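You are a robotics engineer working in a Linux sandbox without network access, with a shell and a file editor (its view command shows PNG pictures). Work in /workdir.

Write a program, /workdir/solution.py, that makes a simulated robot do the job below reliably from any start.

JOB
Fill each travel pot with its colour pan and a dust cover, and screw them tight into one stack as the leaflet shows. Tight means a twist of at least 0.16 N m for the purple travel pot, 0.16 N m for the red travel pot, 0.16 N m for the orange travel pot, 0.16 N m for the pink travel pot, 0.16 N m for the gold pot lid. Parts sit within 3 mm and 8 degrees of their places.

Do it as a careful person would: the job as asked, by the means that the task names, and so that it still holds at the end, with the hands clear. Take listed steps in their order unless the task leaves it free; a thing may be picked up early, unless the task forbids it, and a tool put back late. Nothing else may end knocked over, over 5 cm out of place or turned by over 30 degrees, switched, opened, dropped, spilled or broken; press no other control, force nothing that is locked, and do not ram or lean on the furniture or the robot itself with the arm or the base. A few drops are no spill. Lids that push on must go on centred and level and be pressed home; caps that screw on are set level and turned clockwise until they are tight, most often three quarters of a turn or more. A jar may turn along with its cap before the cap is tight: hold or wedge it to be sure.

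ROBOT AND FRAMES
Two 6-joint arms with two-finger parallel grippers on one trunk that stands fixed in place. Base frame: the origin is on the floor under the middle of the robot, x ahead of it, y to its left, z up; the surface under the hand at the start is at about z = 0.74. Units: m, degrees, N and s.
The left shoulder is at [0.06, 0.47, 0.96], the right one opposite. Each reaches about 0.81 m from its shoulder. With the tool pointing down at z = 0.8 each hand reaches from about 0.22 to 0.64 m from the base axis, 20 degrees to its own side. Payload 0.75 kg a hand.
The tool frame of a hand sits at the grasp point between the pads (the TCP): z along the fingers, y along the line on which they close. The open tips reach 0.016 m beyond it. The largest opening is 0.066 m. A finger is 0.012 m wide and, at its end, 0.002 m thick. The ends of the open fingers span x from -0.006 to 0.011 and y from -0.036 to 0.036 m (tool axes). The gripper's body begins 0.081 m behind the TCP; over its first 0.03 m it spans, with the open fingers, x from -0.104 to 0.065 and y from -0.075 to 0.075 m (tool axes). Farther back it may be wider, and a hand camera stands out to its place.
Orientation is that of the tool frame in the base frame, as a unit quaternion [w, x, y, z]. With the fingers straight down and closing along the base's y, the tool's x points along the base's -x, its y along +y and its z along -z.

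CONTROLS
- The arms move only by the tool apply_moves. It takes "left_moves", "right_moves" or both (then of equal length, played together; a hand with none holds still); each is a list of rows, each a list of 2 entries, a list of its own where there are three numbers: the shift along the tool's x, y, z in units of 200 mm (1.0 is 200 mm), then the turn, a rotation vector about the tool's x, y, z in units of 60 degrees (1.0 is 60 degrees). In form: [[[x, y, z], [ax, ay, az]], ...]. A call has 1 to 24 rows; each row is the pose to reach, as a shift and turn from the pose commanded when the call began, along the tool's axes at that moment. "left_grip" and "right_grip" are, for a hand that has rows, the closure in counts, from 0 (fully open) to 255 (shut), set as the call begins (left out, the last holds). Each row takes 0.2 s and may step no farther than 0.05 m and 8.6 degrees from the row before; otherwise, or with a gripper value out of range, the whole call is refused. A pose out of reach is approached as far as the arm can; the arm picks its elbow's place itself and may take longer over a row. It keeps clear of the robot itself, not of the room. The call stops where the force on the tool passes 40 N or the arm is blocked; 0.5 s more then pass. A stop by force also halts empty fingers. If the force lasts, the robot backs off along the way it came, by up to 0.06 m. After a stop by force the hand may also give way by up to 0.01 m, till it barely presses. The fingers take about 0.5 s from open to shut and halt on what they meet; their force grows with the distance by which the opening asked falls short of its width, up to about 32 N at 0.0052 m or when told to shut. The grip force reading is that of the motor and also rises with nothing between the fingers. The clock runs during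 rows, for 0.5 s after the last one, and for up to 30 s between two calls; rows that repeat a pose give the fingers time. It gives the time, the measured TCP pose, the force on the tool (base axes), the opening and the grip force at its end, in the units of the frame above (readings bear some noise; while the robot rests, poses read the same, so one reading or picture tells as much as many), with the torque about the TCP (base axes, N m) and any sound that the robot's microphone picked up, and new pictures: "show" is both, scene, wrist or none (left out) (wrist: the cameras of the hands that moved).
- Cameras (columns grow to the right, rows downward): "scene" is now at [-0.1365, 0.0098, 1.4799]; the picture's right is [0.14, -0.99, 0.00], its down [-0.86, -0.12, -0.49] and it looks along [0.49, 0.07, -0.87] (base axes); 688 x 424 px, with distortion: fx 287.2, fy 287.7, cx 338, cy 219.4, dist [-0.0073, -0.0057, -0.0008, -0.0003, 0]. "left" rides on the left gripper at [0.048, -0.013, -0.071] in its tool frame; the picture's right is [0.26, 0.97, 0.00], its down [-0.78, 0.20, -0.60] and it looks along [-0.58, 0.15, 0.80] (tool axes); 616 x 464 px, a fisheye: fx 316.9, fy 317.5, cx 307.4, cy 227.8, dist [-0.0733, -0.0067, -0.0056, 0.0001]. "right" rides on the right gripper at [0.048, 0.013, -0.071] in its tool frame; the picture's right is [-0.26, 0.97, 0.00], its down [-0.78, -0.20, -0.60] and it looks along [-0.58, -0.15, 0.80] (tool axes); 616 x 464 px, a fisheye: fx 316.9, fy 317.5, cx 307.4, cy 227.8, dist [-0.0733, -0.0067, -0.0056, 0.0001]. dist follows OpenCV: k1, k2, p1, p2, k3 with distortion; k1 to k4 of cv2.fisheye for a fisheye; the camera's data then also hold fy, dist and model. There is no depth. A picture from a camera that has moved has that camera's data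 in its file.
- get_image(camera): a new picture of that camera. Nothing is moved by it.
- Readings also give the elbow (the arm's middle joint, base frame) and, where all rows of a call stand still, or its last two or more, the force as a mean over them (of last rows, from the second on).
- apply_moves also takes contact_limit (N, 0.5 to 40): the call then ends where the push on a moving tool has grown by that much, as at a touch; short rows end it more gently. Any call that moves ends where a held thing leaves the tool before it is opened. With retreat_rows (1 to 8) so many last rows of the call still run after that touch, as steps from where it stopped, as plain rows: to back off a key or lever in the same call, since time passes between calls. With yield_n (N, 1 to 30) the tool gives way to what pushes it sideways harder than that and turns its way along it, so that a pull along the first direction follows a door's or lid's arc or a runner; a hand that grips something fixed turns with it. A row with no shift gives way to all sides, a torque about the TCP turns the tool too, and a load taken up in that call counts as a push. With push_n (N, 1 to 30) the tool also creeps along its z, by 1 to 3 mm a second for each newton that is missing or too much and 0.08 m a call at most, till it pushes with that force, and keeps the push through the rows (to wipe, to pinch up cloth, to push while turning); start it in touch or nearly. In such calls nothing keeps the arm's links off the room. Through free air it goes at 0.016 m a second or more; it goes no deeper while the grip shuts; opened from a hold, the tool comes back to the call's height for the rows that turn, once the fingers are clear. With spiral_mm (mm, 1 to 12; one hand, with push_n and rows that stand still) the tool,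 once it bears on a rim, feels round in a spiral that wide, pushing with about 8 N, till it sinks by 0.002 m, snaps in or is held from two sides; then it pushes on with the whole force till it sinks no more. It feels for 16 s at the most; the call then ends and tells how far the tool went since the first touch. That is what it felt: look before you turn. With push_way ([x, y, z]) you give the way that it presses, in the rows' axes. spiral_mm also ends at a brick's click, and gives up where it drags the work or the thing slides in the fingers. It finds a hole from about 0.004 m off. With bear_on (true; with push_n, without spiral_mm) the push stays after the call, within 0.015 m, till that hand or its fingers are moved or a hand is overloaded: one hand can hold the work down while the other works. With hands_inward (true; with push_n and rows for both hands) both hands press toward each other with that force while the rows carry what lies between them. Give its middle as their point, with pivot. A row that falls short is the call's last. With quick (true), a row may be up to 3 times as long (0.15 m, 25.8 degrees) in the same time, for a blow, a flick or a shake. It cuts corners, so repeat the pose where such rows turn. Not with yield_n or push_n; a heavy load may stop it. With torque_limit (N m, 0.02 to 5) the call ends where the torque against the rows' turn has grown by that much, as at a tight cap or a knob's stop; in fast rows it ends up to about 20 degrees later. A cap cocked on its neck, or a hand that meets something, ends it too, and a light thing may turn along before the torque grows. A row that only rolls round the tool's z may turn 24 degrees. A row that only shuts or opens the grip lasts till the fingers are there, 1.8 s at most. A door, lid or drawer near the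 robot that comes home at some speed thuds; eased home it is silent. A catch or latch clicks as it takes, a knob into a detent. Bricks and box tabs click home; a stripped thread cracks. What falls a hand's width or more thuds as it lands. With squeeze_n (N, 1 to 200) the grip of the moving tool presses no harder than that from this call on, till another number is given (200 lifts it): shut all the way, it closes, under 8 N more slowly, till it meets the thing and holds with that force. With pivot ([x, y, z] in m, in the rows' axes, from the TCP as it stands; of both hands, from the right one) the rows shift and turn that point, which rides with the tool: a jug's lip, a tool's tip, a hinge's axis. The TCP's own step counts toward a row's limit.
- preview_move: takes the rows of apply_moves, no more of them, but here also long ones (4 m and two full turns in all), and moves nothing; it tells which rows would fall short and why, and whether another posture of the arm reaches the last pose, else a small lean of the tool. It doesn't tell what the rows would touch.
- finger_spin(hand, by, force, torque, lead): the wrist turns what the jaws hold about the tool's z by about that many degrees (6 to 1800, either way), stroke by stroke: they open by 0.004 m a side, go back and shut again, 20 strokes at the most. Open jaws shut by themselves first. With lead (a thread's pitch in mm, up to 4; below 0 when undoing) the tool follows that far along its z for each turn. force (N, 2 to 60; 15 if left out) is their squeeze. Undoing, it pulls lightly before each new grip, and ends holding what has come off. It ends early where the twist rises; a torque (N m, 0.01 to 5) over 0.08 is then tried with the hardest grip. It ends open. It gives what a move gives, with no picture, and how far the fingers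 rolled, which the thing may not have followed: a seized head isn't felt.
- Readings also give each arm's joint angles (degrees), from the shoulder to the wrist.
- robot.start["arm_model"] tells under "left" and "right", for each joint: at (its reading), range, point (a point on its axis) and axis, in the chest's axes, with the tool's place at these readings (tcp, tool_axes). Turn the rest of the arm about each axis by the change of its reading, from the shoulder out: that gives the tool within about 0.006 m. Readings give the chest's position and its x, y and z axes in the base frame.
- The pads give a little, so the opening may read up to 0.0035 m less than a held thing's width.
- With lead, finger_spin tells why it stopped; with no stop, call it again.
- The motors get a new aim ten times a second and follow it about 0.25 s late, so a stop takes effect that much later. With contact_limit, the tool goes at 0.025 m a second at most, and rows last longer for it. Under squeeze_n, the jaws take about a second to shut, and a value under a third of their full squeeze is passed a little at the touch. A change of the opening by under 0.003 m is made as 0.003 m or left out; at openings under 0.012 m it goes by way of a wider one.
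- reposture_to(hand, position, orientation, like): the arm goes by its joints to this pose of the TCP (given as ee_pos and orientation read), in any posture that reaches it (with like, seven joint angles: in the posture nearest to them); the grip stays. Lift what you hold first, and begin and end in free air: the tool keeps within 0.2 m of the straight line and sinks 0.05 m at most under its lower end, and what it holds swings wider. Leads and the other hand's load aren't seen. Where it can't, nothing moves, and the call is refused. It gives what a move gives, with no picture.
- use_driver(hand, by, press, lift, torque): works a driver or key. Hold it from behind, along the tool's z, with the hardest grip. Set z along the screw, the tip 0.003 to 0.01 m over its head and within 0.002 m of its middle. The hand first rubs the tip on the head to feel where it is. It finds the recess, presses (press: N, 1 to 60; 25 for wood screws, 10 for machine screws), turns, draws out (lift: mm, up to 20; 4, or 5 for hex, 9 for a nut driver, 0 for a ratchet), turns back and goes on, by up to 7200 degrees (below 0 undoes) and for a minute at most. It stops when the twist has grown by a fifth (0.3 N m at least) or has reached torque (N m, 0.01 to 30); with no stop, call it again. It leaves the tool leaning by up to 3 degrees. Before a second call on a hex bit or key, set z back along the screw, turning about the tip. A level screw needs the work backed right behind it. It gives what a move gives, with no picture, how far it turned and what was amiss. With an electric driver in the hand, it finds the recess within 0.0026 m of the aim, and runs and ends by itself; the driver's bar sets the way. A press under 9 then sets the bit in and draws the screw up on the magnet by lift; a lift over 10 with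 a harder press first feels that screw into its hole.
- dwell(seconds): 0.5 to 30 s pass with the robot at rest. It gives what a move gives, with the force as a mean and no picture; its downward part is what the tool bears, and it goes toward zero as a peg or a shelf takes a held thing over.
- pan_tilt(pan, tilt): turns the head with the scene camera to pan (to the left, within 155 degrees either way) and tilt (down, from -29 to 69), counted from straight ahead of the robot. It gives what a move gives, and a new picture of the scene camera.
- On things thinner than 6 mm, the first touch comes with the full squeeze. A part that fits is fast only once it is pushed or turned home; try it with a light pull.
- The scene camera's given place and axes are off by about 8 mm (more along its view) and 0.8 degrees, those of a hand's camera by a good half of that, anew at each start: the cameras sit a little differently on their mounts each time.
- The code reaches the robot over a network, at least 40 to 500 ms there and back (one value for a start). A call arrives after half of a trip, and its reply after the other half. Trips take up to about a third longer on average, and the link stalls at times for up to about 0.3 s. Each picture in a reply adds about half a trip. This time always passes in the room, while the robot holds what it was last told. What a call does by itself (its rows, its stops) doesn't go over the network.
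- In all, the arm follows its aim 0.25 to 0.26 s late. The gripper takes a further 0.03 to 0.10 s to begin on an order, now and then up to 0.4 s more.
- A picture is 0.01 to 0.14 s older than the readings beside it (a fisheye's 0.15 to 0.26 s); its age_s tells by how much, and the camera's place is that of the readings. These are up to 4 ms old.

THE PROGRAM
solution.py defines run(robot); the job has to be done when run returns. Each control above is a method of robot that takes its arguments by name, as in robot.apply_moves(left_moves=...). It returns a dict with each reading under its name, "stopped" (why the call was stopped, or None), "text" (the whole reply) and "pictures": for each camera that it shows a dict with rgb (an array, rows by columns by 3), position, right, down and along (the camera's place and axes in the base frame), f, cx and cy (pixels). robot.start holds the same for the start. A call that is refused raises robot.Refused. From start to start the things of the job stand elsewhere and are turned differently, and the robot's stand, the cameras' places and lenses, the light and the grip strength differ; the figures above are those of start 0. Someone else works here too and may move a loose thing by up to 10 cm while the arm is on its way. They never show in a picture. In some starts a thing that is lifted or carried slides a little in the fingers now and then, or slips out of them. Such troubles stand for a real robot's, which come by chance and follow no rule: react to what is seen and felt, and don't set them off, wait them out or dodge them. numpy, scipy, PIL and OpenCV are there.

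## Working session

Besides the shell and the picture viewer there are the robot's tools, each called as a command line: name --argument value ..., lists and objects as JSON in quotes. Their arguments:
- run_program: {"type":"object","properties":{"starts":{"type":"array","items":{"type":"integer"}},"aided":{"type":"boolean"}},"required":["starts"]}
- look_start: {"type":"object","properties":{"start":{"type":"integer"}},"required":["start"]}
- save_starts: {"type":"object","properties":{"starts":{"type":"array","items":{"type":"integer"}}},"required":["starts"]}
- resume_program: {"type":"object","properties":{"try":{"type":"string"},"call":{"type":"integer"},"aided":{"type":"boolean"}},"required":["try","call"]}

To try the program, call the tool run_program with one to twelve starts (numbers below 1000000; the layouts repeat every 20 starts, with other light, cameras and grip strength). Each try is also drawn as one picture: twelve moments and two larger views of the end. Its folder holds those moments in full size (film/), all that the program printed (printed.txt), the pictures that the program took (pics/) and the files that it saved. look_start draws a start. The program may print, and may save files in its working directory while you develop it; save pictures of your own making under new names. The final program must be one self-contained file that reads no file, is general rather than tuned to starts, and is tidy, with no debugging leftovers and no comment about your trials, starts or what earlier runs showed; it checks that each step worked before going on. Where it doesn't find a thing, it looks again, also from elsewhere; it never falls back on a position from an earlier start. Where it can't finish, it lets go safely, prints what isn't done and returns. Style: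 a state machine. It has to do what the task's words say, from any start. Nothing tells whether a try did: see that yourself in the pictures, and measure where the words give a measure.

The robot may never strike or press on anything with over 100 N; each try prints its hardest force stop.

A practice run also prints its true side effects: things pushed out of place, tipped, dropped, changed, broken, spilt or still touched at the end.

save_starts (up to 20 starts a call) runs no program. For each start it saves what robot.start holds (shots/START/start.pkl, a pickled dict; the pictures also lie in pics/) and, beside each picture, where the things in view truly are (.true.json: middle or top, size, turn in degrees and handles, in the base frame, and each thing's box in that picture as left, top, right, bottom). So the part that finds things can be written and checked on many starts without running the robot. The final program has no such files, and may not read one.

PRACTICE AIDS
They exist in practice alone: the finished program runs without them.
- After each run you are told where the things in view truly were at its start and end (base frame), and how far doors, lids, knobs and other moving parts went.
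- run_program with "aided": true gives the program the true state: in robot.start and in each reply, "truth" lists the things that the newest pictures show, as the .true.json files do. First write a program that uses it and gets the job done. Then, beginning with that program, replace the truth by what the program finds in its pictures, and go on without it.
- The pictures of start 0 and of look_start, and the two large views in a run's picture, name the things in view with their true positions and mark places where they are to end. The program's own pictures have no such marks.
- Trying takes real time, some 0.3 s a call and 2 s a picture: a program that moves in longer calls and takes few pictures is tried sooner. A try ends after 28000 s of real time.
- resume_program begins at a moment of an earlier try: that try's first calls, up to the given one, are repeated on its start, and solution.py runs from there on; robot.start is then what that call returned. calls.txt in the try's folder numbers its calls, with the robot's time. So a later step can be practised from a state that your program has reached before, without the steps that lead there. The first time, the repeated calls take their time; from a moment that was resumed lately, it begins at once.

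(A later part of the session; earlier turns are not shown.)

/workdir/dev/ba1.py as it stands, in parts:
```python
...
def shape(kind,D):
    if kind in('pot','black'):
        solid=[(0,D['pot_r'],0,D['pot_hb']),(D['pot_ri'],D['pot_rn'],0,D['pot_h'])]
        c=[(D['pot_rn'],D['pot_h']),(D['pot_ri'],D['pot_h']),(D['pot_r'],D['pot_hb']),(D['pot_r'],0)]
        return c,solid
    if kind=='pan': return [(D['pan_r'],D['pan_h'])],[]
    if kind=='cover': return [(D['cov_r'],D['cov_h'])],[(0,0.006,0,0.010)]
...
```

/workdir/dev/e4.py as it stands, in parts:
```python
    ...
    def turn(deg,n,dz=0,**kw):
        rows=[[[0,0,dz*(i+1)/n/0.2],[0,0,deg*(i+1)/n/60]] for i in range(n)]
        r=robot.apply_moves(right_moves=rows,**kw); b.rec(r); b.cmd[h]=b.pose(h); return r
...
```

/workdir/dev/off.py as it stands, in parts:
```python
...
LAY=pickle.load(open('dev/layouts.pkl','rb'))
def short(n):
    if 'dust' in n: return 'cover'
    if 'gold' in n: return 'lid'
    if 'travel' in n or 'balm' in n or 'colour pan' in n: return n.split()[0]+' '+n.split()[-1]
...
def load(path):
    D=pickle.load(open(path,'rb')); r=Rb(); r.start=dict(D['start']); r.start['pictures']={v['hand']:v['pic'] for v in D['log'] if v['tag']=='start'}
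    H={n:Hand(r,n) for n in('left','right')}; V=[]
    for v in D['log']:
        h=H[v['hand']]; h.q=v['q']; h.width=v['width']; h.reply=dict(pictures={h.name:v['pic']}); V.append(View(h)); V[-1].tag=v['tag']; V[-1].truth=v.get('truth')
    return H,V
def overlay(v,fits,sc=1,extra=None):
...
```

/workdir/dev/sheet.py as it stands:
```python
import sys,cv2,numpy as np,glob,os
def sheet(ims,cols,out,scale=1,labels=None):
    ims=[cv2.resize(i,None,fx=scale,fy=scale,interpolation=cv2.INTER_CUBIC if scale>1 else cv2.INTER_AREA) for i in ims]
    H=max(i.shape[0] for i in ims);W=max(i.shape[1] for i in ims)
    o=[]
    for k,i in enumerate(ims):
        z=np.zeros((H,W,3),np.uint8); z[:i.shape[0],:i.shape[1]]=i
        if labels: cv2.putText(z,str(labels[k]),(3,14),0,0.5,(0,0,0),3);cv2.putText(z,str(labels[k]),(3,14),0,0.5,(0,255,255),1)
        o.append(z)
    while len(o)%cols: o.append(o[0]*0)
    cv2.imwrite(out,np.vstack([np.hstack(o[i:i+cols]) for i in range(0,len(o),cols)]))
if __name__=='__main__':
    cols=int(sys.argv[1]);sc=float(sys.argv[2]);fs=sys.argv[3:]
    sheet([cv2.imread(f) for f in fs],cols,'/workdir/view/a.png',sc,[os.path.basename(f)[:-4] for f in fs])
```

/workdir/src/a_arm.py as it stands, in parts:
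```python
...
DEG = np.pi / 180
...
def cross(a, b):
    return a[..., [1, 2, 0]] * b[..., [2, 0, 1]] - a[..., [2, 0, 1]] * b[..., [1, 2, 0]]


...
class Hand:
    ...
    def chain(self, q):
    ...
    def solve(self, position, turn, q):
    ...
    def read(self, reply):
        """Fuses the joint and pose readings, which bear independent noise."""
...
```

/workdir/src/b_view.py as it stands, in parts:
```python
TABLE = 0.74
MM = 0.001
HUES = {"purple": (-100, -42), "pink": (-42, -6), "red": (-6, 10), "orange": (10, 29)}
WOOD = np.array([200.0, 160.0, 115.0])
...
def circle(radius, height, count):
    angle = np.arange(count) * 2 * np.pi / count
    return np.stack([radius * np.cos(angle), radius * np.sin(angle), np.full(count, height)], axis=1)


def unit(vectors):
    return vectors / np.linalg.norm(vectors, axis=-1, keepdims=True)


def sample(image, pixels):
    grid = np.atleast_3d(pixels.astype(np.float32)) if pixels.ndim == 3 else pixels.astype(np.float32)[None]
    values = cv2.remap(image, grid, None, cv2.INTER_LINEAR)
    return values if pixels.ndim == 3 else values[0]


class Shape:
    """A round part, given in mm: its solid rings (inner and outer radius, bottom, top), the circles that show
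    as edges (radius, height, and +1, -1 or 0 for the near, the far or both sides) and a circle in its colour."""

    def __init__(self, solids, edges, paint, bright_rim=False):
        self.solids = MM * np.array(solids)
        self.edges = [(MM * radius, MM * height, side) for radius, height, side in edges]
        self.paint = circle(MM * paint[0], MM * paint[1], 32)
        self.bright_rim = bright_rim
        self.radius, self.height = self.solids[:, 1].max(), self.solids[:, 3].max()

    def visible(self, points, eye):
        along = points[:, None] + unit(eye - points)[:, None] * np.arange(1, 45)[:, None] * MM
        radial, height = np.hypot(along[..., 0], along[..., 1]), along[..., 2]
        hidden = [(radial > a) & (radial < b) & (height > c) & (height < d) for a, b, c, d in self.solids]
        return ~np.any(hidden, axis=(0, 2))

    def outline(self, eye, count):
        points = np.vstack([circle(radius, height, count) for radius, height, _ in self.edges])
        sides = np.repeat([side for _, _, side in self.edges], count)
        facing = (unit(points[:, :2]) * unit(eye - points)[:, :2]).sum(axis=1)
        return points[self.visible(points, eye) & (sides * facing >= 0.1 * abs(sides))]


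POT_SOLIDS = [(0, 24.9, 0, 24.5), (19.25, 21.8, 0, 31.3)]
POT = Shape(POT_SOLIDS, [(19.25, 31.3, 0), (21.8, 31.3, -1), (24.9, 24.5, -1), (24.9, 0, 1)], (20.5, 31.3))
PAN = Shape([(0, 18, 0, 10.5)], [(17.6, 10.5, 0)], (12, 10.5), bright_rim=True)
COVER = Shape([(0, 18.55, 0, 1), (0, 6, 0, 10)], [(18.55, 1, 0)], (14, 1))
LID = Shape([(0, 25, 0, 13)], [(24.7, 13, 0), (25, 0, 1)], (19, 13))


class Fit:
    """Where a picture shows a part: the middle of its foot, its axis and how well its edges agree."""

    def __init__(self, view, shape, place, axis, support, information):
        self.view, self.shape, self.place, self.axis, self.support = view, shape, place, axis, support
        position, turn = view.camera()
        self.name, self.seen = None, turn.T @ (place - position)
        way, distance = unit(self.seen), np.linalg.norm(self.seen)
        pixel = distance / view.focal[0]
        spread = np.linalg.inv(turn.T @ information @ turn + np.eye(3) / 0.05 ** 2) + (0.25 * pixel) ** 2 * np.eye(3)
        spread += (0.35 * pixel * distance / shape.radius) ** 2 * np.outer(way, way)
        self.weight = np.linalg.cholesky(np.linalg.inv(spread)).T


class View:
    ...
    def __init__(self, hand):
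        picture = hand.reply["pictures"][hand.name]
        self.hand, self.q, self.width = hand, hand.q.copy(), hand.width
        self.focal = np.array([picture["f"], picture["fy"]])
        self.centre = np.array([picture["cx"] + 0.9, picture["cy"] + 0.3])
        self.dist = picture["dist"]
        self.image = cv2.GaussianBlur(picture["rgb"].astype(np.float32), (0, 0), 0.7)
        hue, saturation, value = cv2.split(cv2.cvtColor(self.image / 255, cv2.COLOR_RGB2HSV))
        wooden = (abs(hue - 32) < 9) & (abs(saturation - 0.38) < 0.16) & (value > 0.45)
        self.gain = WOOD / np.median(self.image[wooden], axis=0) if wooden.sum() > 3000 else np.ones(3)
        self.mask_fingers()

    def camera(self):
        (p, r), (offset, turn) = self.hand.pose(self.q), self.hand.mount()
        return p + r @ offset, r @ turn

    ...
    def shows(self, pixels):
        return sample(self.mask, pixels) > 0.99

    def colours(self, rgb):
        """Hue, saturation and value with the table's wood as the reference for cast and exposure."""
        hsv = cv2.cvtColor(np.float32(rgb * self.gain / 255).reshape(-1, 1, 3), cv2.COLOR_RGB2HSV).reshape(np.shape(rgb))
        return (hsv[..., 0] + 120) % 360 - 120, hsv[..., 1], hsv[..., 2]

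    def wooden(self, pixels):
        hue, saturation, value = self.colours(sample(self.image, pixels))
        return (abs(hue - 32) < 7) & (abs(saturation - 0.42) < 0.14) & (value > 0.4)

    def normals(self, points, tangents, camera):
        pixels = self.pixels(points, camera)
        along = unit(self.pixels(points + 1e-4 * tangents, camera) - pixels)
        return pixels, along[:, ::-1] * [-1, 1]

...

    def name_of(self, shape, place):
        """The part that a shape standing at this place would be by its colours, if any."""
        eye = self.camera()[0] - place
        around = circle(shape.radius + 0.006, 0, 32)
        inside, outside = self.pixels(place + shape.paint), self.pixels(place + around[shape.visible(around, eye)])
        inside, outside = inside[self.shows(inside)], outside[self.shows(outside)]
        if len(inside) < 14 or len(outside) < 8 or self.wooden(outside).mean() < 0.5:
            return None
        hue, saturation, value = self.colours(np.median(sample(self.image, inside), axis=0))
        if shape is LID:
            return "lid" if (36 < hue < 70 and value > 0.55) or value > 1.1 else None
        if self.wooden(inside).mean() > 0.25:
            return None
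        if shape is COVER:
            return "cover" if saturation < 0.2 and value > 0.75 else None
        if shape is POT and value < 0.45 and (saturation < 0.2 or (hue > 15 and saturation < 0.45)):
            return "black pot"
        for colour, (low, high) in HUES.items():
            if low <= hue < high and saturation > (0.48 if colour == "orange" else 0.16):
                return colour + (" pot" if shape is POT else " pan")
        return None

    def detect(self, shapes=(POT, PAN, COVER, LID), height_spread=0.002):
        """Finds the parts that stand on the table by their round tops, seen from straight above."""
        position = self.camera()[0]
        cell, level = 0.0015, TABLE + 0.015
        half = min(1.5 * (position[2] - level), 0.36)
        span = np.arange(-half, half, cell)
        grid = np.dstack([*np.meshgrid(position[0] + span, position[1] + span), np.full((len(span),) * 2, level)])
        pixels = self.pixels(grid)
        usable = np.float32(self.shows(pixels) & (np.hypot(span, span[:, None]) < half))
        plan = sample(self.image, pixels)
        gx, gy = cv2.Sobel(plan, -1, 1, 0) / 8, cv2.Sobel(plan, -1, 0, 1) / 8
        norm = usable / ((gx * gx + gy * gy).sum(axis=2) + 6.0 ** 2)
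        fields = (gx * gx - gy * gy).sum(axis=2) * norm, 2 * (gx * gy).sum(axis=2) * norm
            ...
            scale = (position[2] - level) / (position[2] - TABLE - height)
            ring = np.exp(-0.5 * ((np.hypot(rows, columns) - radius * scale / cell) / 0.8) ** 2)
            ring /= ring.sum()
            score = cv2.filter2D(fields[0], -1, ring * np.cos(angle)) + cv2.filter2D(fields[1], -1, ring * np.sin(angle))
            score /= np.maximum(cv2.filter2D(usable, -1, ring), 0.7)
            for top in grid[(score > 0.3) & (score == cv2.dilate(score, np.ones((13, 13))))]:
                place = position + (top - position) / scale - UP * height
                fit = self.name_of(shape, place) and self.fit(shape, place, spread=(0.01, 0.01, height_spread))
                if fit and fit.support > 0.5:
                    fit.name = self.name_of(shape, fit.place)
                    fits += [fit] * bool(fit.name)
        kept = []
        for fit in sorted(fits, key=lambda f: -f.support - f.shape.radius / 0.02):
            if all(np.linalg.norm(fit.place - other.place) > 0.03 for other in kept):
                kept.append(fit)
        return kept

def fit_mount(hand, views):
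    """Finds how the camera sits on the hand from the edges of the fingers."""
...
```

View /workdir/view/a.png

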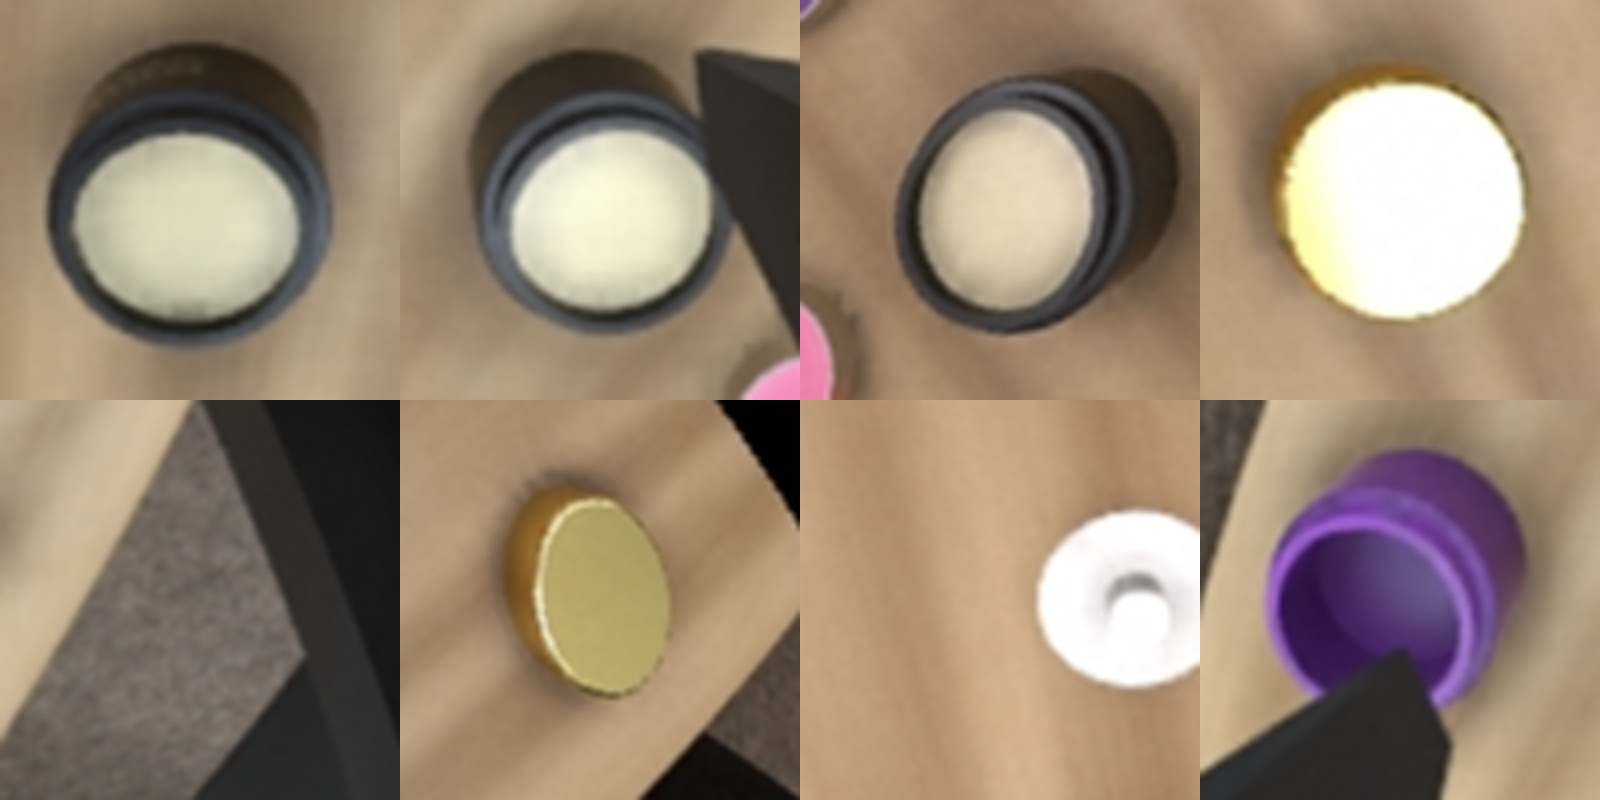

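```bash
cd /workdir && python3 - <<'EOF'
s=open('src/b_view.py').read()
a=s.index('class Shape:'); b=s.index('class Fit:')
s=s[:a]+'''class Shape:
    """A round part in mm: its solid rings (inner and outer radius, bottom, top), the circles that show as edges
    (radius, height, and +1, -1 or 0 for the near, the far or both sides), and circles that lie on its paint."""

    def __init__(self, solids, edges, paint, bright_rim=False):
        self.solids = MM * np.array(solids)
        self.edges = [(MM * radius, MM * height, side) for radius, height, side in edges]
        self.paint = np.vstack([circle(MM * radius, MM * height, 32) for radius, height in paint])
        self.bright_rim = bright_rim
        self.radius, self.height = self.solids[:, 1].max(), self.solids[:, 3].max()

    def visible(self, points, eye):
        along = points[:, None] + unit(eye - points)[:, None] * np.arange(1, 45)[:, None] * MM
        radial, height = np.hypot(along[..., 0], along[..., 1]), along[..., 2]
        hidden = [(radial > a) & (radial < b) & (height > c) & (height < d) for a, b, c, d in self.solids]
        return ~np.any(hidden, axis=(0, 2))

    def outline(self, eye, count):
        points = np.vstack([circle(radius, height, count) for radius, height, _ in self.edges])
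        sides = np.repeat([side for _, _, side in self.edges], count)
        facing = (unit(points[:, :2]) * unit(eye - points)[:, :2]).sum(axis=1)
        return points[self.visible(points, eye) & (sides * facing >= 0.1 * abs(sides))]


POT_SOLIDS = [(0, 24.9, 0, 24.5), (19.25, 21.8, 0, 31.3)]
POT_OUTSIDE = [(21.8, 31.3, -1), (24.9, 24.5, -1), (24.9, 0, 1)]
POT = Shape(POT_SOLIDS, [(19.25, 31.3, 0)] + POT_OUTSIDE, [(20.5, 31.3), (25, 8), (25, 16)])
BALM = Shape(POT_SOLIDS, [(19.0, 28.5, -1), (19.25, 31.3, 1)] + POT_OUTSIDE, [(21.8, 28), (23, 24.6), (25, 16)])
PAN = Shape([(0, 18, 0, 10.5)], [(17.6, 10.5, 0)], [(14, 10.5)], bright_rim=True)
COVER = Shape([(0, 18.55, 0, 1), (0, 6, 0, 10)], [(18.55, 1, 0)], [(15, 1)])
LID = Shape([(0, 25, 0, 13)], [(24.5, 13, 0), (25, 0, 1)], [(21, 13), (10, 13)])


'''+s[b:]
a=s.index('    def name_of('); b=s.index('    def detect(')
s=s[:a]+'''    def paint(self, shape, place, points):
        """Hue, saturation and value at those points of a part that can be seen."""
        pixels = self.pixels(place + points)
        seen = shape.visible(points, self.camera()[0] - place) & self.shows(pixels)
        return [channel[seen] for channel in self.colours(sample(self.image, pixels))]

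    def name_of(self, shape, place):
        """The part that a shape standing at this place would be by its colours, if any."""
        around = wooden(*self.paint(shape, place, circle(shape.radius + 0.006, 0, 32)))
        hue, saturation, value = self.paint(shape, place, shape.paint)
        if len(hue) < 14 or len(around) < 8 or around.mean() < 0.5:
            return None
        if shape is LID:
            matches = {"lid": ((hue > 37) & (hue < 70) & (value > 0.55)) | (value > 1.1)}
        elif shape is COVER:
            matches = {"cover": (saturation < 0.2) & (value > 0.75)}
        elif shape is BALM:
            middle = self.paint(shape, place, circle(0.007, 0.029, 12))[2]
            matches = {"black pot": (value < 0.5) & (saturation < 0.6) & (middle.sum() > 0.7 * len(middle))}
        else:
            typical = np.median(hue)
            matches = {colour + (" pot" if shape is POT else " pan"):
                       (abs(hue - typical) < 18) & (saturation > (0.52 if colour == "orange" else 0.16))
                       & ~wooden(hue, saturation, value) for colour, (low, high) in HUES.items() if low <= typical < high}
        return next((name for name, match in matches.items() if match.mean() > 0.75), None)

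'''+s[b:]
a=s.index('    def wooden('); b=s.index('    def normals(')
s=s[:a]+s[b:]
s=s.replace('''class Shape:''','''def wooden(hue, saturation, value):
    return (abs(hue - 32) < 7) & (abs(saturation - 0.42) < 0.14) & (value > 0.4)


class Shape:''')
s=s.replace('''        wooden = (abs(hue - 32) < 9) & (abs(saturation - 0.38) < 0.16) & (value > 0.45)
        self.gain = WOOD / np.median(self.image[wooden], axis=0) if wooden.sum() > 3000 else np.ones(3)''','''        wood = (abs(hue - 32) < 9) & (abs(saturation - 0.38) < 0.16) & (value > 0.45)
        self.gain = WOOD / np.median(self.image[wood], axis=0) if wood.sum() > 3000 else np.ones(3)''')
s=s.replace('shapes=(POT, PAN, COVER, LID)','shapes=(POT, BALM, PAN, COVER, LID)').replace('half = min(1.5 *','half = min(1.3 *').replace('fit.support > 0.5','fit.support > 0.6')
open('src/b_view.py','w').write(s)
EOF
cat > src/c_bench.py <<'EOF'


def group(fits, radius):
    """Groups the sightings of the same part."""
    groups = []
    for fit in sorted(fits, key=lambda f: -f.support):
        for members in groups:
            if members[0].name == fit.name and np.linalg.norm((members[0].place - fit.place)[:2]) < radius:
                members.append(fit)
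                break
        else:
            groups.append([fit])
    return groups


def calibrate(hands, groups, scales):
    """Adjusts the joint offsets, base shift and camera mount of both arms until all sightings of each part agree.
    Each picture may be off a little on its own. Returns the places of the parts and the median misfit."""
    views = list(dict.fromkeys(fit.view for members in groups for fit in members))
    first_place, first_view = 30, 30 + 2 * len(groups)
    spread = np.r_[np.tile(np.r_[DEG * np.array([2, 2, 2, 4, 3, 4]), [0.003] * 3, np.ones(6)], 2), np.ones(2 * len(groups)),
                   np.tile(np.repeat([0.0003, 0.0014], 3), len(views))]
    state = np.r_[hands[0].error, hands[1].error, np.ravel([np.median([f.place[:2] for f in g], axis=0) for g in groups]),
                  np.zeros(6 * len(views))]
    expected, prior = np.zeros(len(state)), np.diag(1 / spread ** 2)
    expected[first_place:first_view] = state[first_place:first_view]
    for k, hand in enumerate(hands):
        mount = slice(15 * k + 9, 15 * k + 15)
        expected[mount], prior[mount, mount] = hand.finger_fit
    for scale in scales:
        normal, gradient, misfits = prior.copy(), prior @ (state - expected), []
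        frames = {view: (view.camera(), view.hand.chain(view.q + view.hand.error[:6])) for view in views}
        for number, members in enumerate(groups):
            spot = first_place + 2 * number + np.arange(2)
            place = np.r_[state[spot], TABLE]
            for fit in members:
                (position, turn), (_, tool, axes, points) = frames[fit.view]
                own = first_view + 6 * views.index(fit.view) + np.arange(6)
                line = place - position
                loose = np.vstack([np.eye(3), cross(np.eye(3), line)]).T
                moves = np.vstack([cross(axes, place - points - fit.view.hand.error[6:9]), np.eye(3), tool.T, cross(tool.T, line)]).T
                jac = fit.weight @ turn.T @ np.hstack([-moves, np.eye(3)[:, :2], -loose])
                miss = fit.weight @ (turn.T @ (line - loose @ state[own]) - fit.seen)
                columns = np.r_[15 * hands.index(fit.view.hand) + np.arange(15), spot, own]
                weight = 1 / (1 + miss @ miss / scale ** 2)
                normal[np.ix_(columns, columns)] += weight * jac.T @ jac
                gradient[columns] += weight * jac.T @ miss
                misfits.append(np.linalg.norm(miss))
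        state -= np.linalg.solve(normal, gradient)
        hands[0].error, hands[1].error = state[:15].copy(), state[15:30].copy()
    return [np.r_[xy, TABLE] for xy in state[first_place:first_view].reshape(-1, 2)], np.median(misfits)
EOF
cat > dev/d6.py <<'EOF'
exec(open('dev/off.py').read())
def survey(s,tags=None,run='017'):
    H,V=load(f'runs/{run}_start{s}/log.pkl'); hands=list(H.values())
    ALL=V
    if tags: V=[v for v in V if v.tag in tags]
    for h in hands: fit_mount(h,[v for v in V if v.hand is h])
    fits=[f for v in V for f in v.detect((POT,BALM,PAN),0.012)]
    g=group(fits,0.15); P,m0=calibrate(hands,g,(100,50,25,12,6,3,3))
    for it in range(2):
        fits=[f for v in V for f in v.detect(height_spread=0.003)]
        g=group(fits,0.008); P,m=calibrate(hands,g,(6,3,3,3))
    return H,ALL,g,P,m0,m
def check(s,g,P):
    T=[(short(x['name']),np.array(x['centre'][:2])) for x in LAY[s] if short(x['name'])]
    A=[];B=[];extra=[];got=set();cnt=[]
    for m,p in zip(g,P):
        k=min(range(len(T)),key=lambda k:np.linalg.norm(T[k][1]-p[:2]))
        if T[k][0]==m[0].name and np.linalg.norm(T[k][1]-p[:2])<0.012 and k not in got: A.append(p[:2]);B.append(T[k][1]);got.add(k);cnt.append(len(m))
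        else: extra.append((m[0].name,len(m),round(m[0].support,2),p[:2].round(3).tolist(),m[0].view.tag))
    A=np.array(A);B=np.array(B); a=A-A.mean(0);b=B-B.mean(0)
    z=((a@[1,1j]).conj()*(b@[1,1j])).sum()/(a**2).sum(); r=abs((a@[1,1j])*z/abs(z)-b@[1,1j])
    return 'n %d min cnt %d off %s yaw %.2f scale %.2f%% rms %.2f max %.2f'%(len(A),min(cnt),(A-B).mean(0)*1000,np.degrees(np.angle(z)),100*(abs(z)-1),1000*np.sqrt((r**2).mean()),1000*r.max()),'missing',[(T[k][0],T[k][1].tolist()) for k in range(len(T)) if k not in got],'extra',extra
if __name__=='__main__':
  for s in map(int,sys.argv[1:]):
    t=time.time();H,V,g,P,m0,m=survey(s)
    print(s,'mis %.2f %.2f'%(m0,m),*check(s,g,P),'%.0fs'%(time.time()-t),flush=True)
  sheet([overlay(v,v.detect()) for v in V],4,'view/a.png',0.8)
EOF
python3 dev/d6.py 0 1 2 3 4 5 6 7 8 9
```

```text
0 mis 0.67 0.60 n 13 min cnt 1 off [ 0.46 -2.51] yaw 0.15 scale -0.05% rms 0.70 max 1.89 missing [('purple pot', [0.486, 0.112])] extra [('red pot', 2, np.float64(0.9), [0.586, 0.159], 'start')] 9s
1 mis 0.91 0.75 n 13 min cnt 3 off [4.38 3.32] yaw -0.27 scale -0.04% rms 0.52 max 0.85 missing [('purple pot', [0.475, -0.154])] extra [('red pot', 5, np.float64(0.98), [0.451, 0.072], 4)] 9s
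2 mis 0.79 0.54 n 12 min cnt 2 off [3.36 4.58] yaw -0.29 scale 0.01% rms 0.71 max 1.54 missing [('purple pot', [0.346, -0.089]), ('pink pot', [0.371, 0.207])] extra [('red pot', 1, np.float64(0.9), [0.373, 0.212], 'start')] 8s
3 mis 0.72 0.52 n 14 min cnt 2 off [ 0.27 -4.58] yaw 0.48 scale 0.00% rms 0.40 max 0.57 missing [] extra [('red pot', 1, np.float64(0.8), [0.338, -0.023], 0)] 8s
4 mis 0.64 0.43 n 13 min cnt 2 off [-1.53 -4.07] yaw 0.25 scale 0.02% rms 0.60 max 1.13 missing [('purple pot', [0.319, 0.189])] extra [('red pot', 3, np.float64(1.0), [0.582, 0.129], 0)] 8s
5 mis 1.64 0.60 n 13 min cnt 4 off [2.81 3.35] yaw -0.26 scale -0.16% rms 0.56 max 1.29 missing [('purple pot', [0.332, 0.064])] extra [('red pot', 3, np.float64(0.97), [0.575, 0.024], 3)] 8s
6 mis 0.65 0.60 n 14 min cnt 1 off [5.79 1.81] yaw -0.36 scale -0.12% rms 0.44 max 0.67 missing [] extra [] 8s
7 mis 0.94 0.49 n 13 min cnt 2 off [ 2.05 -4.33] yaw 0.49 scale -0.00% rms 0.59 max 1.31 missing [('purple pot', [0.416, 0.123])] extra [('red pot', 1, np.float64(0.93), [0.297, 0.084], 5)] 8s
8 mis 0.73 0.60 n 13 min cnt 1 off [0.67 0.35] yaw 0.19 scale 0.04% rms 0.42 max 0.68 missing [('purple pot', [0.285, -0.123])] extra [('red pot', 5, np.float64(0.97), [0.573, -0.042], 3), ('pink pan', 1, np.float64(0.96), [0.487, -0.071], 'start')] 8s
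9 mis 0.59 0.63 n 13 min cnt 2 off [-4.01  2.3 ] yaw -0.08 scale 0.11% rms 0.57 max 1.23 missing [('purple pot', [0.532, 0.182])] extra [('red pot', 2, np.float64(0.95), [0.399, 0.076], 6)] 8s
```

```bash
cd /workdir && python3 - <<'EOF'
s=open('src/b_view.py').read()
s=s.replace('''            typical = np.median(hue)
''','''            typical = np.median(hue[:16])
''').replace('(abs(hue - typical) < 18) & (saturation > (0.52 if colour == "orange" else 0.16))','(abs(hue - typical) < 45) & (saturation > (0.52 if colour == "orange" else 0.16))')
open('src/b_view.py','w').write(s)
EOF
sed -i 's/round(m\[0\].support,2)/round(float(m[0].support),2)/' dev/d6.py; python3 dev/d6.py 0 1 2 3 4 5 6 7 8 9
```

```text
0 mis 0.59 0.62 n 14 min cnt 3 off [-0.39 -2.12] yaw 0.08 scale 0.04% rms 0.45 max 0.89 missing [] extra [] 9s
1 mis 0.86 0.74 n 14 min cnt 3 off [4.27 3.23] yaw -0.26 scale -0.05% rms 0.53 max 0.88 missing [] extra [('red pot', 2, 0.75, [0.451, 0.071], 0)] 9s
2 mis 0.71 0.54 n 14 min cnt 2 off [3.04 5.03] yaw -0.28 scale -0.09% rms 0.70 max 1.48 missing [] extra [('red pot', 1, 0.92, [0.373, 0.213], 'start')] 8s
3 mis 0.68 0.54 n 14 min cnt 4 off [ 0.31 -4.72] yaw 0.49 scale 0.02% rms 0.42 max 0.59 missing [] extra [] 9s
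4 mis 0.62 0.45 n 14 min cnt 2 off [-1.43 -4.01] yaw 0.26 scale -0.01% rms 0.59 max 1.13 missing [] extra [('red pot', 1, 0.91, [0.582, 0.129], 3)] 9s
5 mis 0.88 0.59 n 14 min cnt 3 off [2.83 3.33] yaw -0.27 scale -0.14% rms 0.56 max 1.30 missing [] extra [('red pot', 1, 0.84, [0.575, 0.024], 6)] 9s
6 mis 0.76 0.61 n 14 min cnt 3 off [5.66 1.76] yaw -0.34 scale -0.12% rms 0.45 max 0.70 missing [] extra [] 9s
7 mis 1.04 0.49 n 14 min cnt 2 off [ 2.09 -4.25] yaw 0.49 scale 0.01% rms 0.58 max 1.35 missing [] extra [] 10s
8 mis 0.72 0.60 n 14 min cnt 1 off [0.59 0.32] yaw 0.20 scale 0.04% rms 0.41 max 0.60 missing [] extra [('pink pan', 1, 1.0, [0.486, -0.075], 1), ('red pot', 1, 0.9, [0.573, -0.042], 6)] 10s
9 mis 0.58 0.62 n 14 min cnt 2 off [-3.89  2.29] yaw -0.09 scale 0.07% rms 0.54 max 1.16 missing [] extra [] 9s
```

View /workdir/view/a.png

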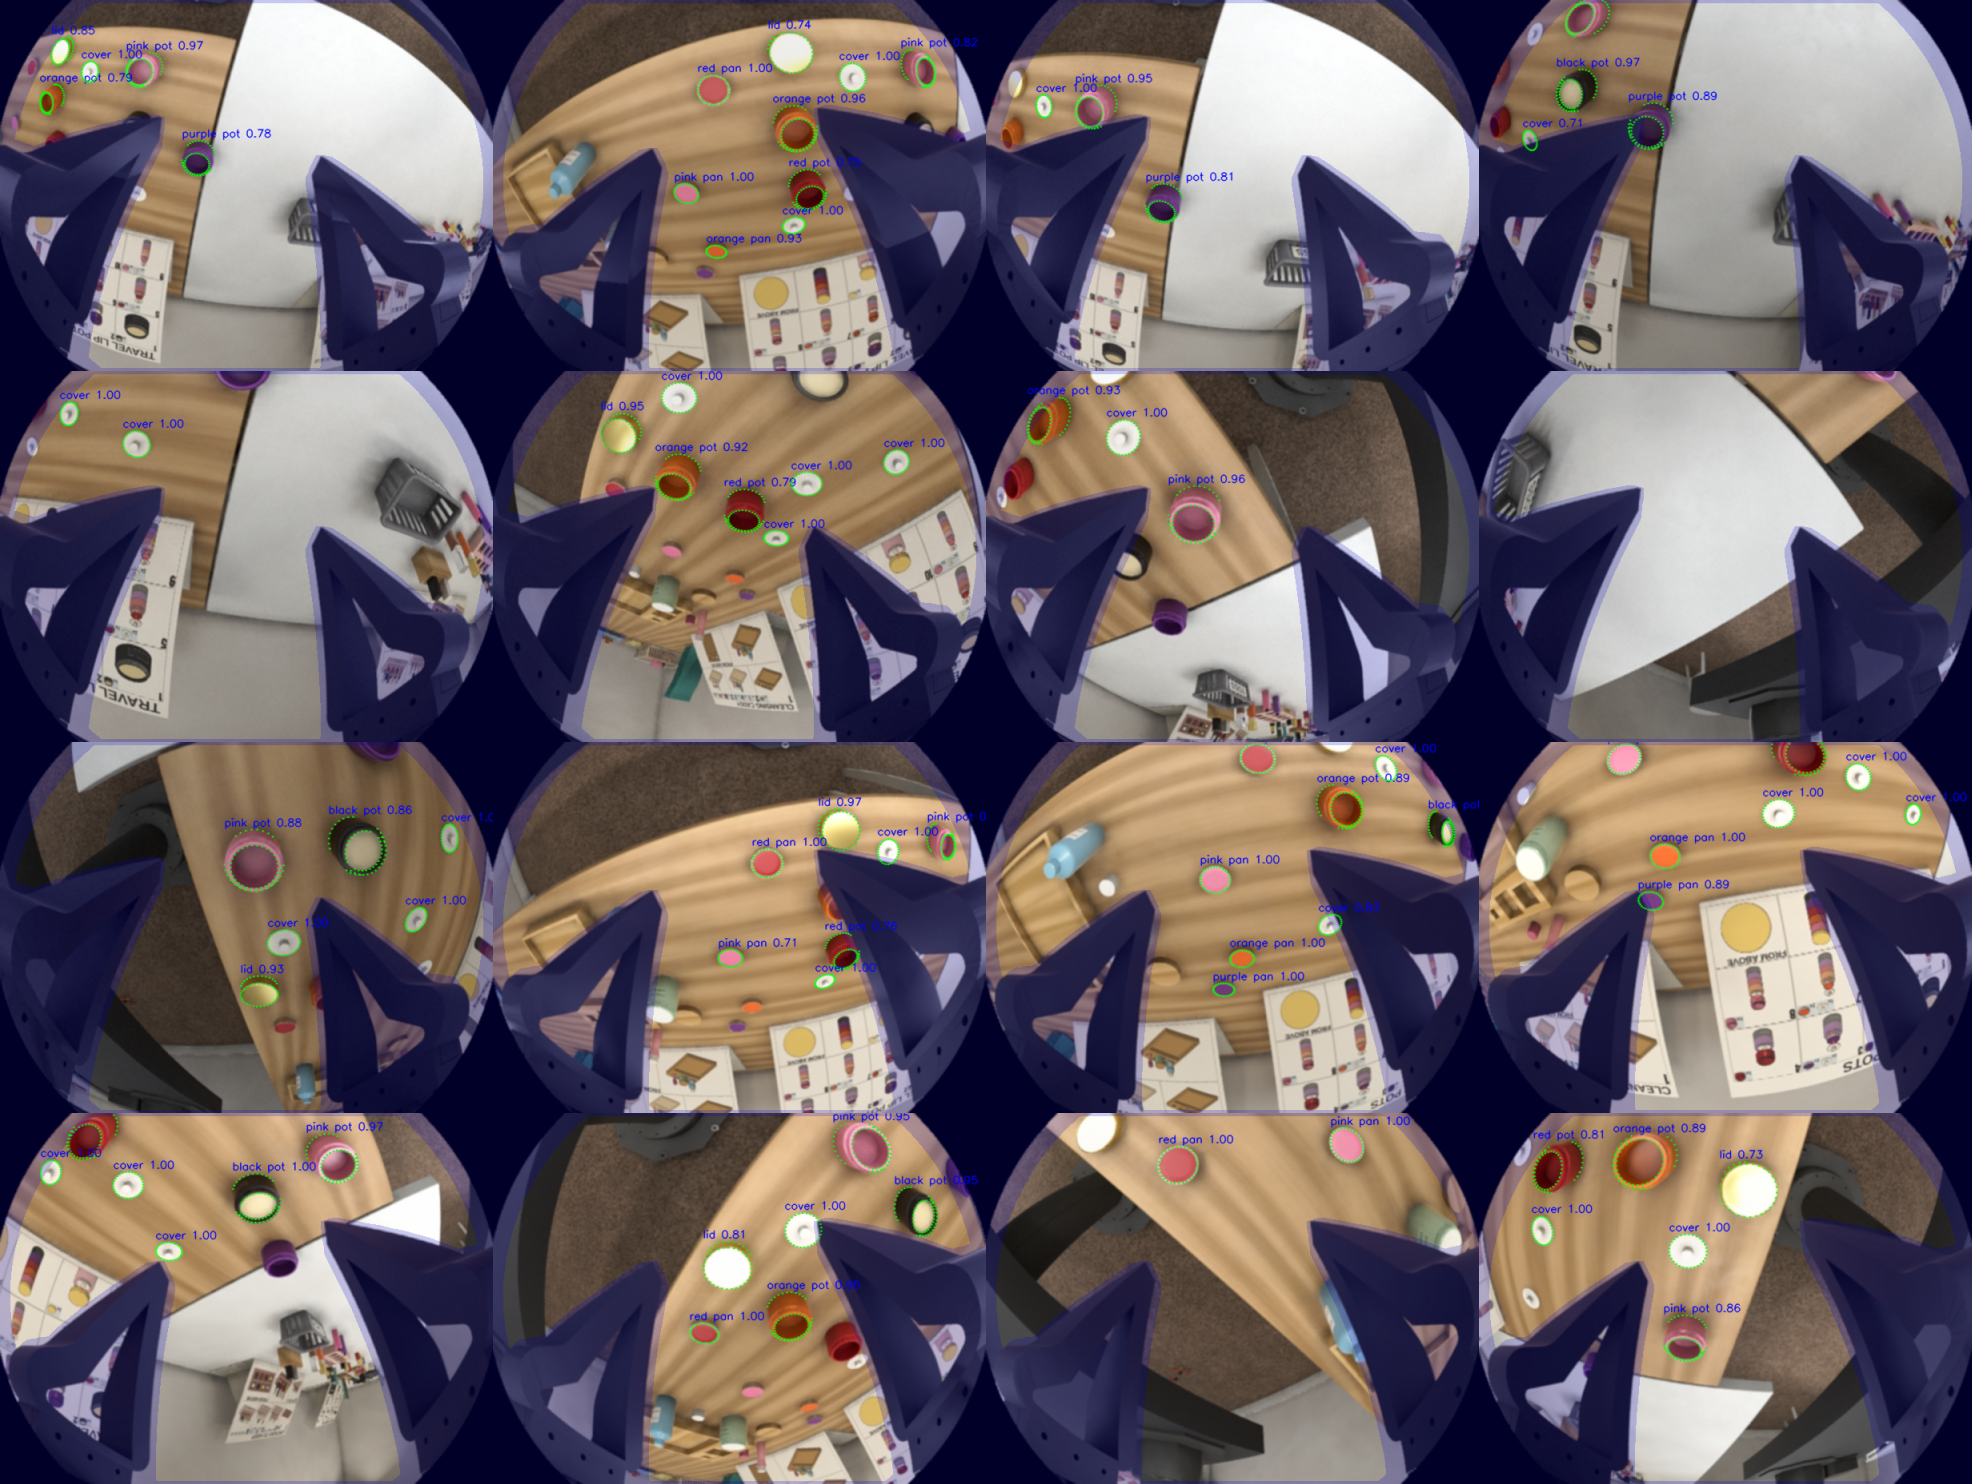

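```bash
cd /workdir && python3 - <<'EOF'
s=open('src/b_view.py').read()
s=s.replace('''            typical = np.median(hue[:16])
''','''            typical = np.percentile(hue[:16], 30) + 25 * min(np.median(saturation) - 0.5, 0)
''').replace('around.mean() < 0.5','around.mean() < 0.4')
open('src/b_view.py','w').write(s)
EOF
cat > dev/d7.py <<'EOF'
exec(open('dev/d6.py').read().split("if __name__")[0])
ims=[]
for s in map(int,sys.argv[1:]):
    H,V,g,P,m0,m=survey(s,['start',0,1,2,3,4])
    print(s,*check(s,g,P)); t=time.time()
    X,Y=np.meshgrid(np.arange(0.15,0.9,0.005),np.arange(-0.62,0.62,0.005),indexing='ij')
    Hh=np.full(X.shape,0.14)
    for v in V:
        if v.tag in (5,6): continue
        w=cv2.erode(np.float32(wooden(*v.colours(v.image)))*v.mask,np.ones((3,3)))
        for z in np.arange(0,0.13,0.01):
            free=sample(w,v.pixels(np.dstack([X,Y,X*0+TABLE+z])))>0.99
            Hh[free]=np.minimum(Hh[free],z)
    print(time.time()-t)
    im=cv2.applyColorMap(np.uint8(Hh[::-1,::-1]/0.14*255),cv2.COLORMAP_JET); ims.append(im)
sheet(ims,3,'view/a.png',2.4)
EOF
python3 dev/d7.py 0 1 2 4 6 7 8 9 3
```

```text
0 n 14 min cnt 2 off [-0.32 -2.64] yaw 0.13 scale -0.02% rms 0.44 max 0.74 missing [] extra []
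0.36940503120422363
1 n 14 min cnt 2 off [3.97 3.01] yaw -0.25 scale -0.01% rms 0.50 max 0.82 missing [] extra []
0.4072108268737793
2 n 14 min cnt 2 off [3.4  4.92] yaw -0.33 scale -0.09% rms 0.70 max 1.53 missing [] extra []
0.38466787338256836
4 n 13 min cnt 2 off [-1.05 -4.36] yaw 0.23 scale -0.10% rms 0.63 max 1.20 missing [('purple pot', [0.319, 0.189])] extra []
0.38363194465637207
6 n 14 min cnt 2 off [5.44 1.35] yaw -0.34 scale -0.10% rms 0.45 max 0.75 missing [] extra [('lid', 1, 0.62, [0.516, -0.001], 'start')]
0.35354042053222656
7 n 14 min cnt 1 off [ 1.92 -4.4 ] yaw 0.52 scale -0.02% rms 0.64 max 1.39 missing [] extra []
0.3494405746459961
8 n 14 min cnt 1 off [0.54 0.35] yaw 0.19 scale 0.07% rms 0.44 max 0.63 missing [] extra [('pink pan', 1, 1.0, [0.486, -0.075], 1)]
0.34266090393066406
9 n 14 min cnt 2 off [-3.79  2.42] yaw -0.04 scale 0.11% rms 0.60 max 1.43 missing [] extra []
0.3358182907104492
3 n 14 min cnt 3 off [ 0.46 -4.88] yaw 0.52 scale -0.00% rms 0.46 max 0.65 missing [] extra []
0.36757993698120117
```

View /workdir/view/a.png

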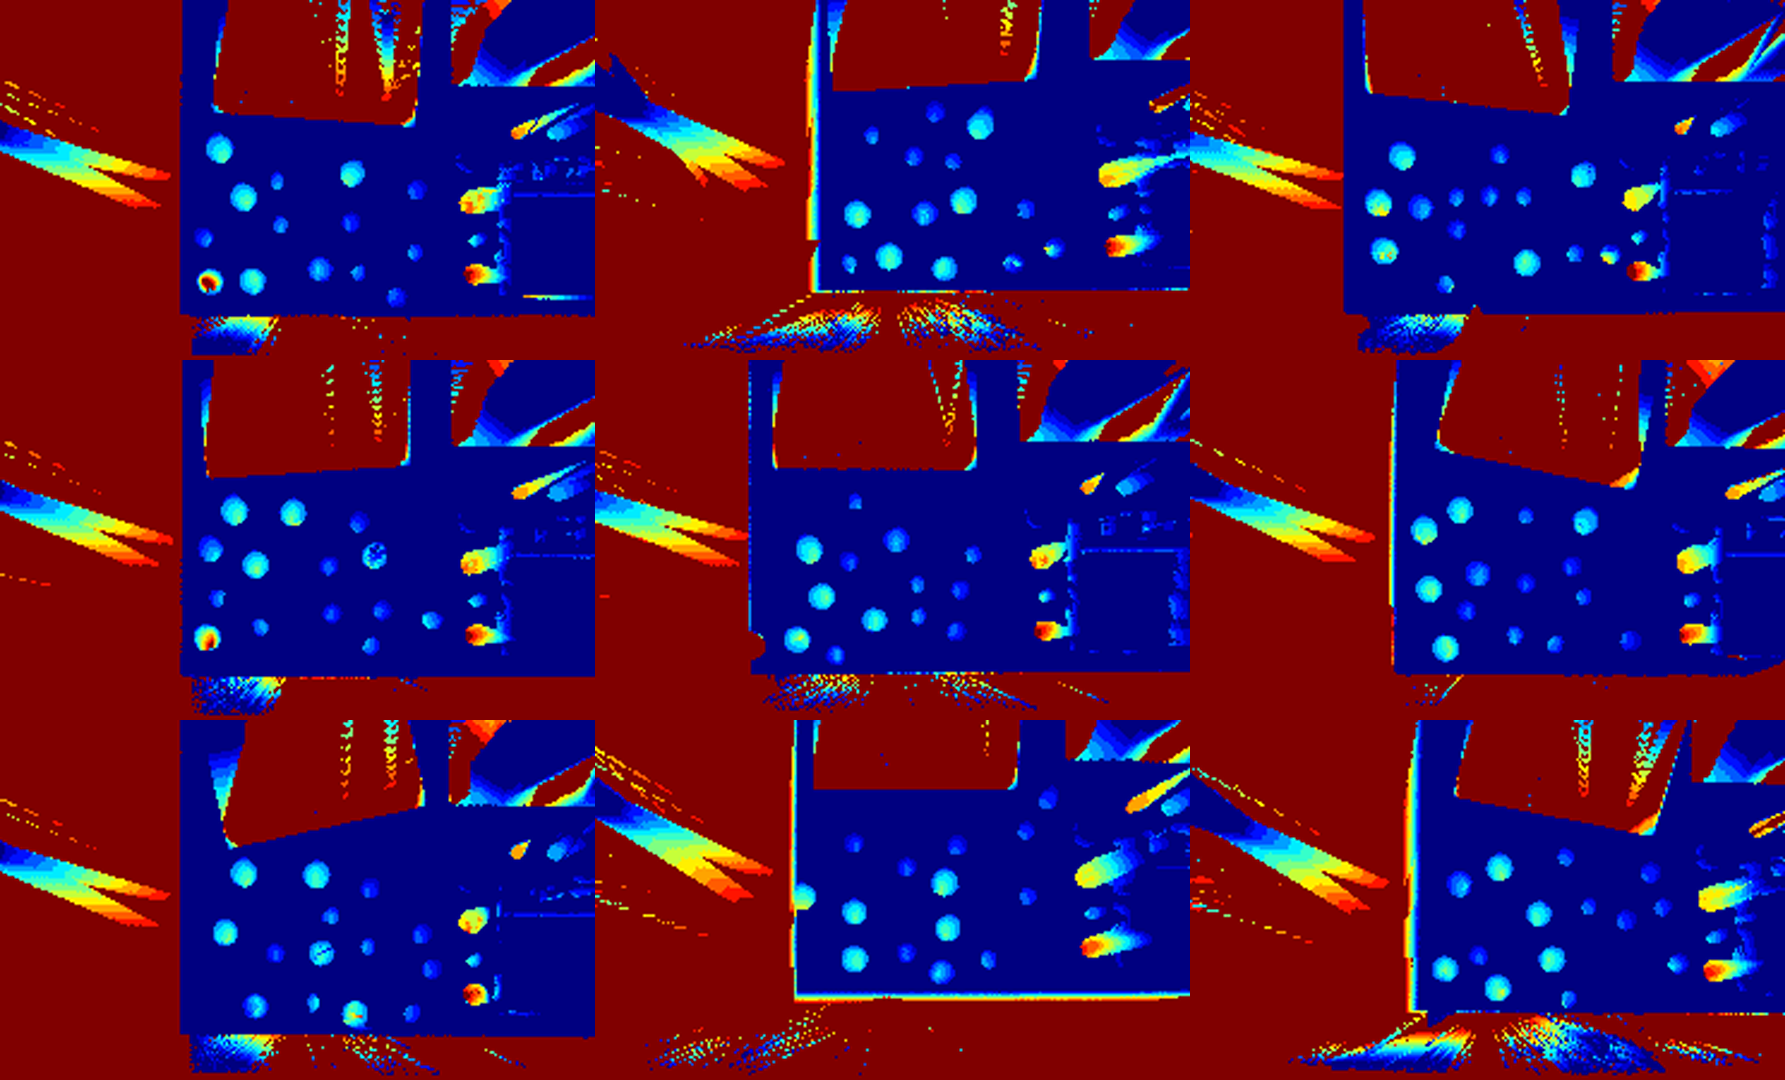

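```bash
cd /workdir && cat dev/e7.py | head -70; sed -n 1,60p dev/e5.py
```

```text
def run(robot):
    b=B(robot); h='right'; N=('purple travel','black balm')
    def rep(tag):
        r=b.last; P=find(r,N[0]);K=find(r,N[1])
        lag=np.degrees(logR(b.pose(h)[1].T@b.cmd[h][1]))[2]
        s=f"{tag} F {r[h+'_wrist_force']} Mz {r[h+'_moment'][2]} lag {lag:.2f} q7 {r[h+'_joint angles'][6]} w {r[h+'_gripper_width']} L {r['left_ee_pos']} {r['left_gripper_width']}"
        if P and K: s+=f" | {P['centre']} t{P['tilt']} {K['centre']} t{K['tilt']} yaw {P['yaw']} {K['yaw']} rel {(K['yaw']-P['yaw'])%360}"
        ex=[l for l in r['text'].split('\n') if not l.startswith(('left_','right_','clock','chest','head','taken'))]
        print(s,r['stopped'] or '',ex or '')
    p=b.pose(h)[0]; R=reach_pose(h,p,0,0)
    b.go(h,*b.cmd[h],hold=3,right_grip=0)
    b.go(h,p+[0,0,0.09],b.cmd[h][1])
    robot.reposture_to(hand=h,position=list(p+[0,0,0.09]),orientation=R2q(R)); b.cmd[h]=(p+[0,0,0.09],R)
    # holder direction
    d=p-SH['left']; az=np.degrees(np.arctan2(d[1],d[0]))
    R=Rz(az)@DOWN@Rz(180)@Rz(0)
    R=Rz(az)@DOWN     # camera (+x) toward the holder
    b.go(h,p+[0,0,0.09],R)
    servo(b,h,p+[0,0,0.001],R); b.go(h,*b.cmd[h],hold=3,right_grip=255,show='wrist'); rep('grip')
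    up=0.075
    servo(b,h,p+[0,0,up],R); snap(b,h); rep('lift')
    K=np.array(find(b.last,N[1])['centre'])-[0,0,0.006]
    RL=Rz(az)@Ry(-90)@DOWN; u=RL[:,2]
    pre=K-0.09*u+[0,0,0.04]
    r=robot.reposture_to(hand='left',position=list(pre),orientation=R2q(RL)); b.cmd['left']=(pre,RL); b.rec(r)
    servo(b,'left',K-0.06*u,RL)
    c=b.cmd['left']
    print(robot.preview_move(left_moves=[[[0,0,k*0.01/0.2],[0,0,0]] for k in range(1,12)])['text'])
    b.go('left',c[0]+0.06*u,c[1],step=0.01,hold=1); rep('in')
    servo(b,'left',K,RL,show='both'); b.go('left',*b.cmd['left'],show='both'); rep('in')
    b.go('left',*b.cmd['left'],hold=4,left_grip=255,show='both'); snap(b,h); rep('hold')
    for i in range(22):
        b.go(h,b.cmd[h][0],b.cmd[h][1]@Rz(4),hold=1,show='wrist'); rep('turn')
    b.go(h,b.cmd[h][0],b.pose(h)[1],hold=1,show='wrist'); rep('relax')
    b.save()
def run(robot):
    b=B(robot); h='right'
    b.go('left',[0.25,0.40,1.02],DOWN)
    for p,t in (([0.38,-0.12,0.88],0),([0.58,-0.10,0.88],25)):
        p=np.array(p); R=reach_pose(h,p,0,t)
        r=robot.reposture_to(hand=h,position=list(p),orientation=R2q(R)); b.cmd[h]=(p,R); b.rec(r,'rep'); brief(b,h,'rep')
        for d in (0.5,0.5,1,2,4,8):
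            b.rec(robot.dwell(seconds=d),'dwell'); brief(b,h,'dwell')
        rad=p-SH[h]; rad[2]=0; rad/=np.linalg.norm(rad); tan=np.cross([0,0,1],rad)
        for name,u in (('z',np.array([0,0,-1.])),('rad',-rad),('tan',tan)):
            for k in list(range(1,13))+list(range(11,-8,-1))+list(range(-6,1)):
                b.go(h,p+u*0.002*k,R); b.log[-1]=(name,)+b.log[-1][1:]
        for d in (0.5,0.5,1,2,4,8):
            b.rec(robot.dwell(seconds=d),'dwell'); brief(b,h,'dwell')
        b.go(h,p+[0,0,0.04],R)
        for d in (0.5,0.5,1,2,4,8):
            b.rec(robot.dwell(seconds=d),'dwell'); brief(b,h,'dwell up')
    print(b.last['text'])
    b.save()
```

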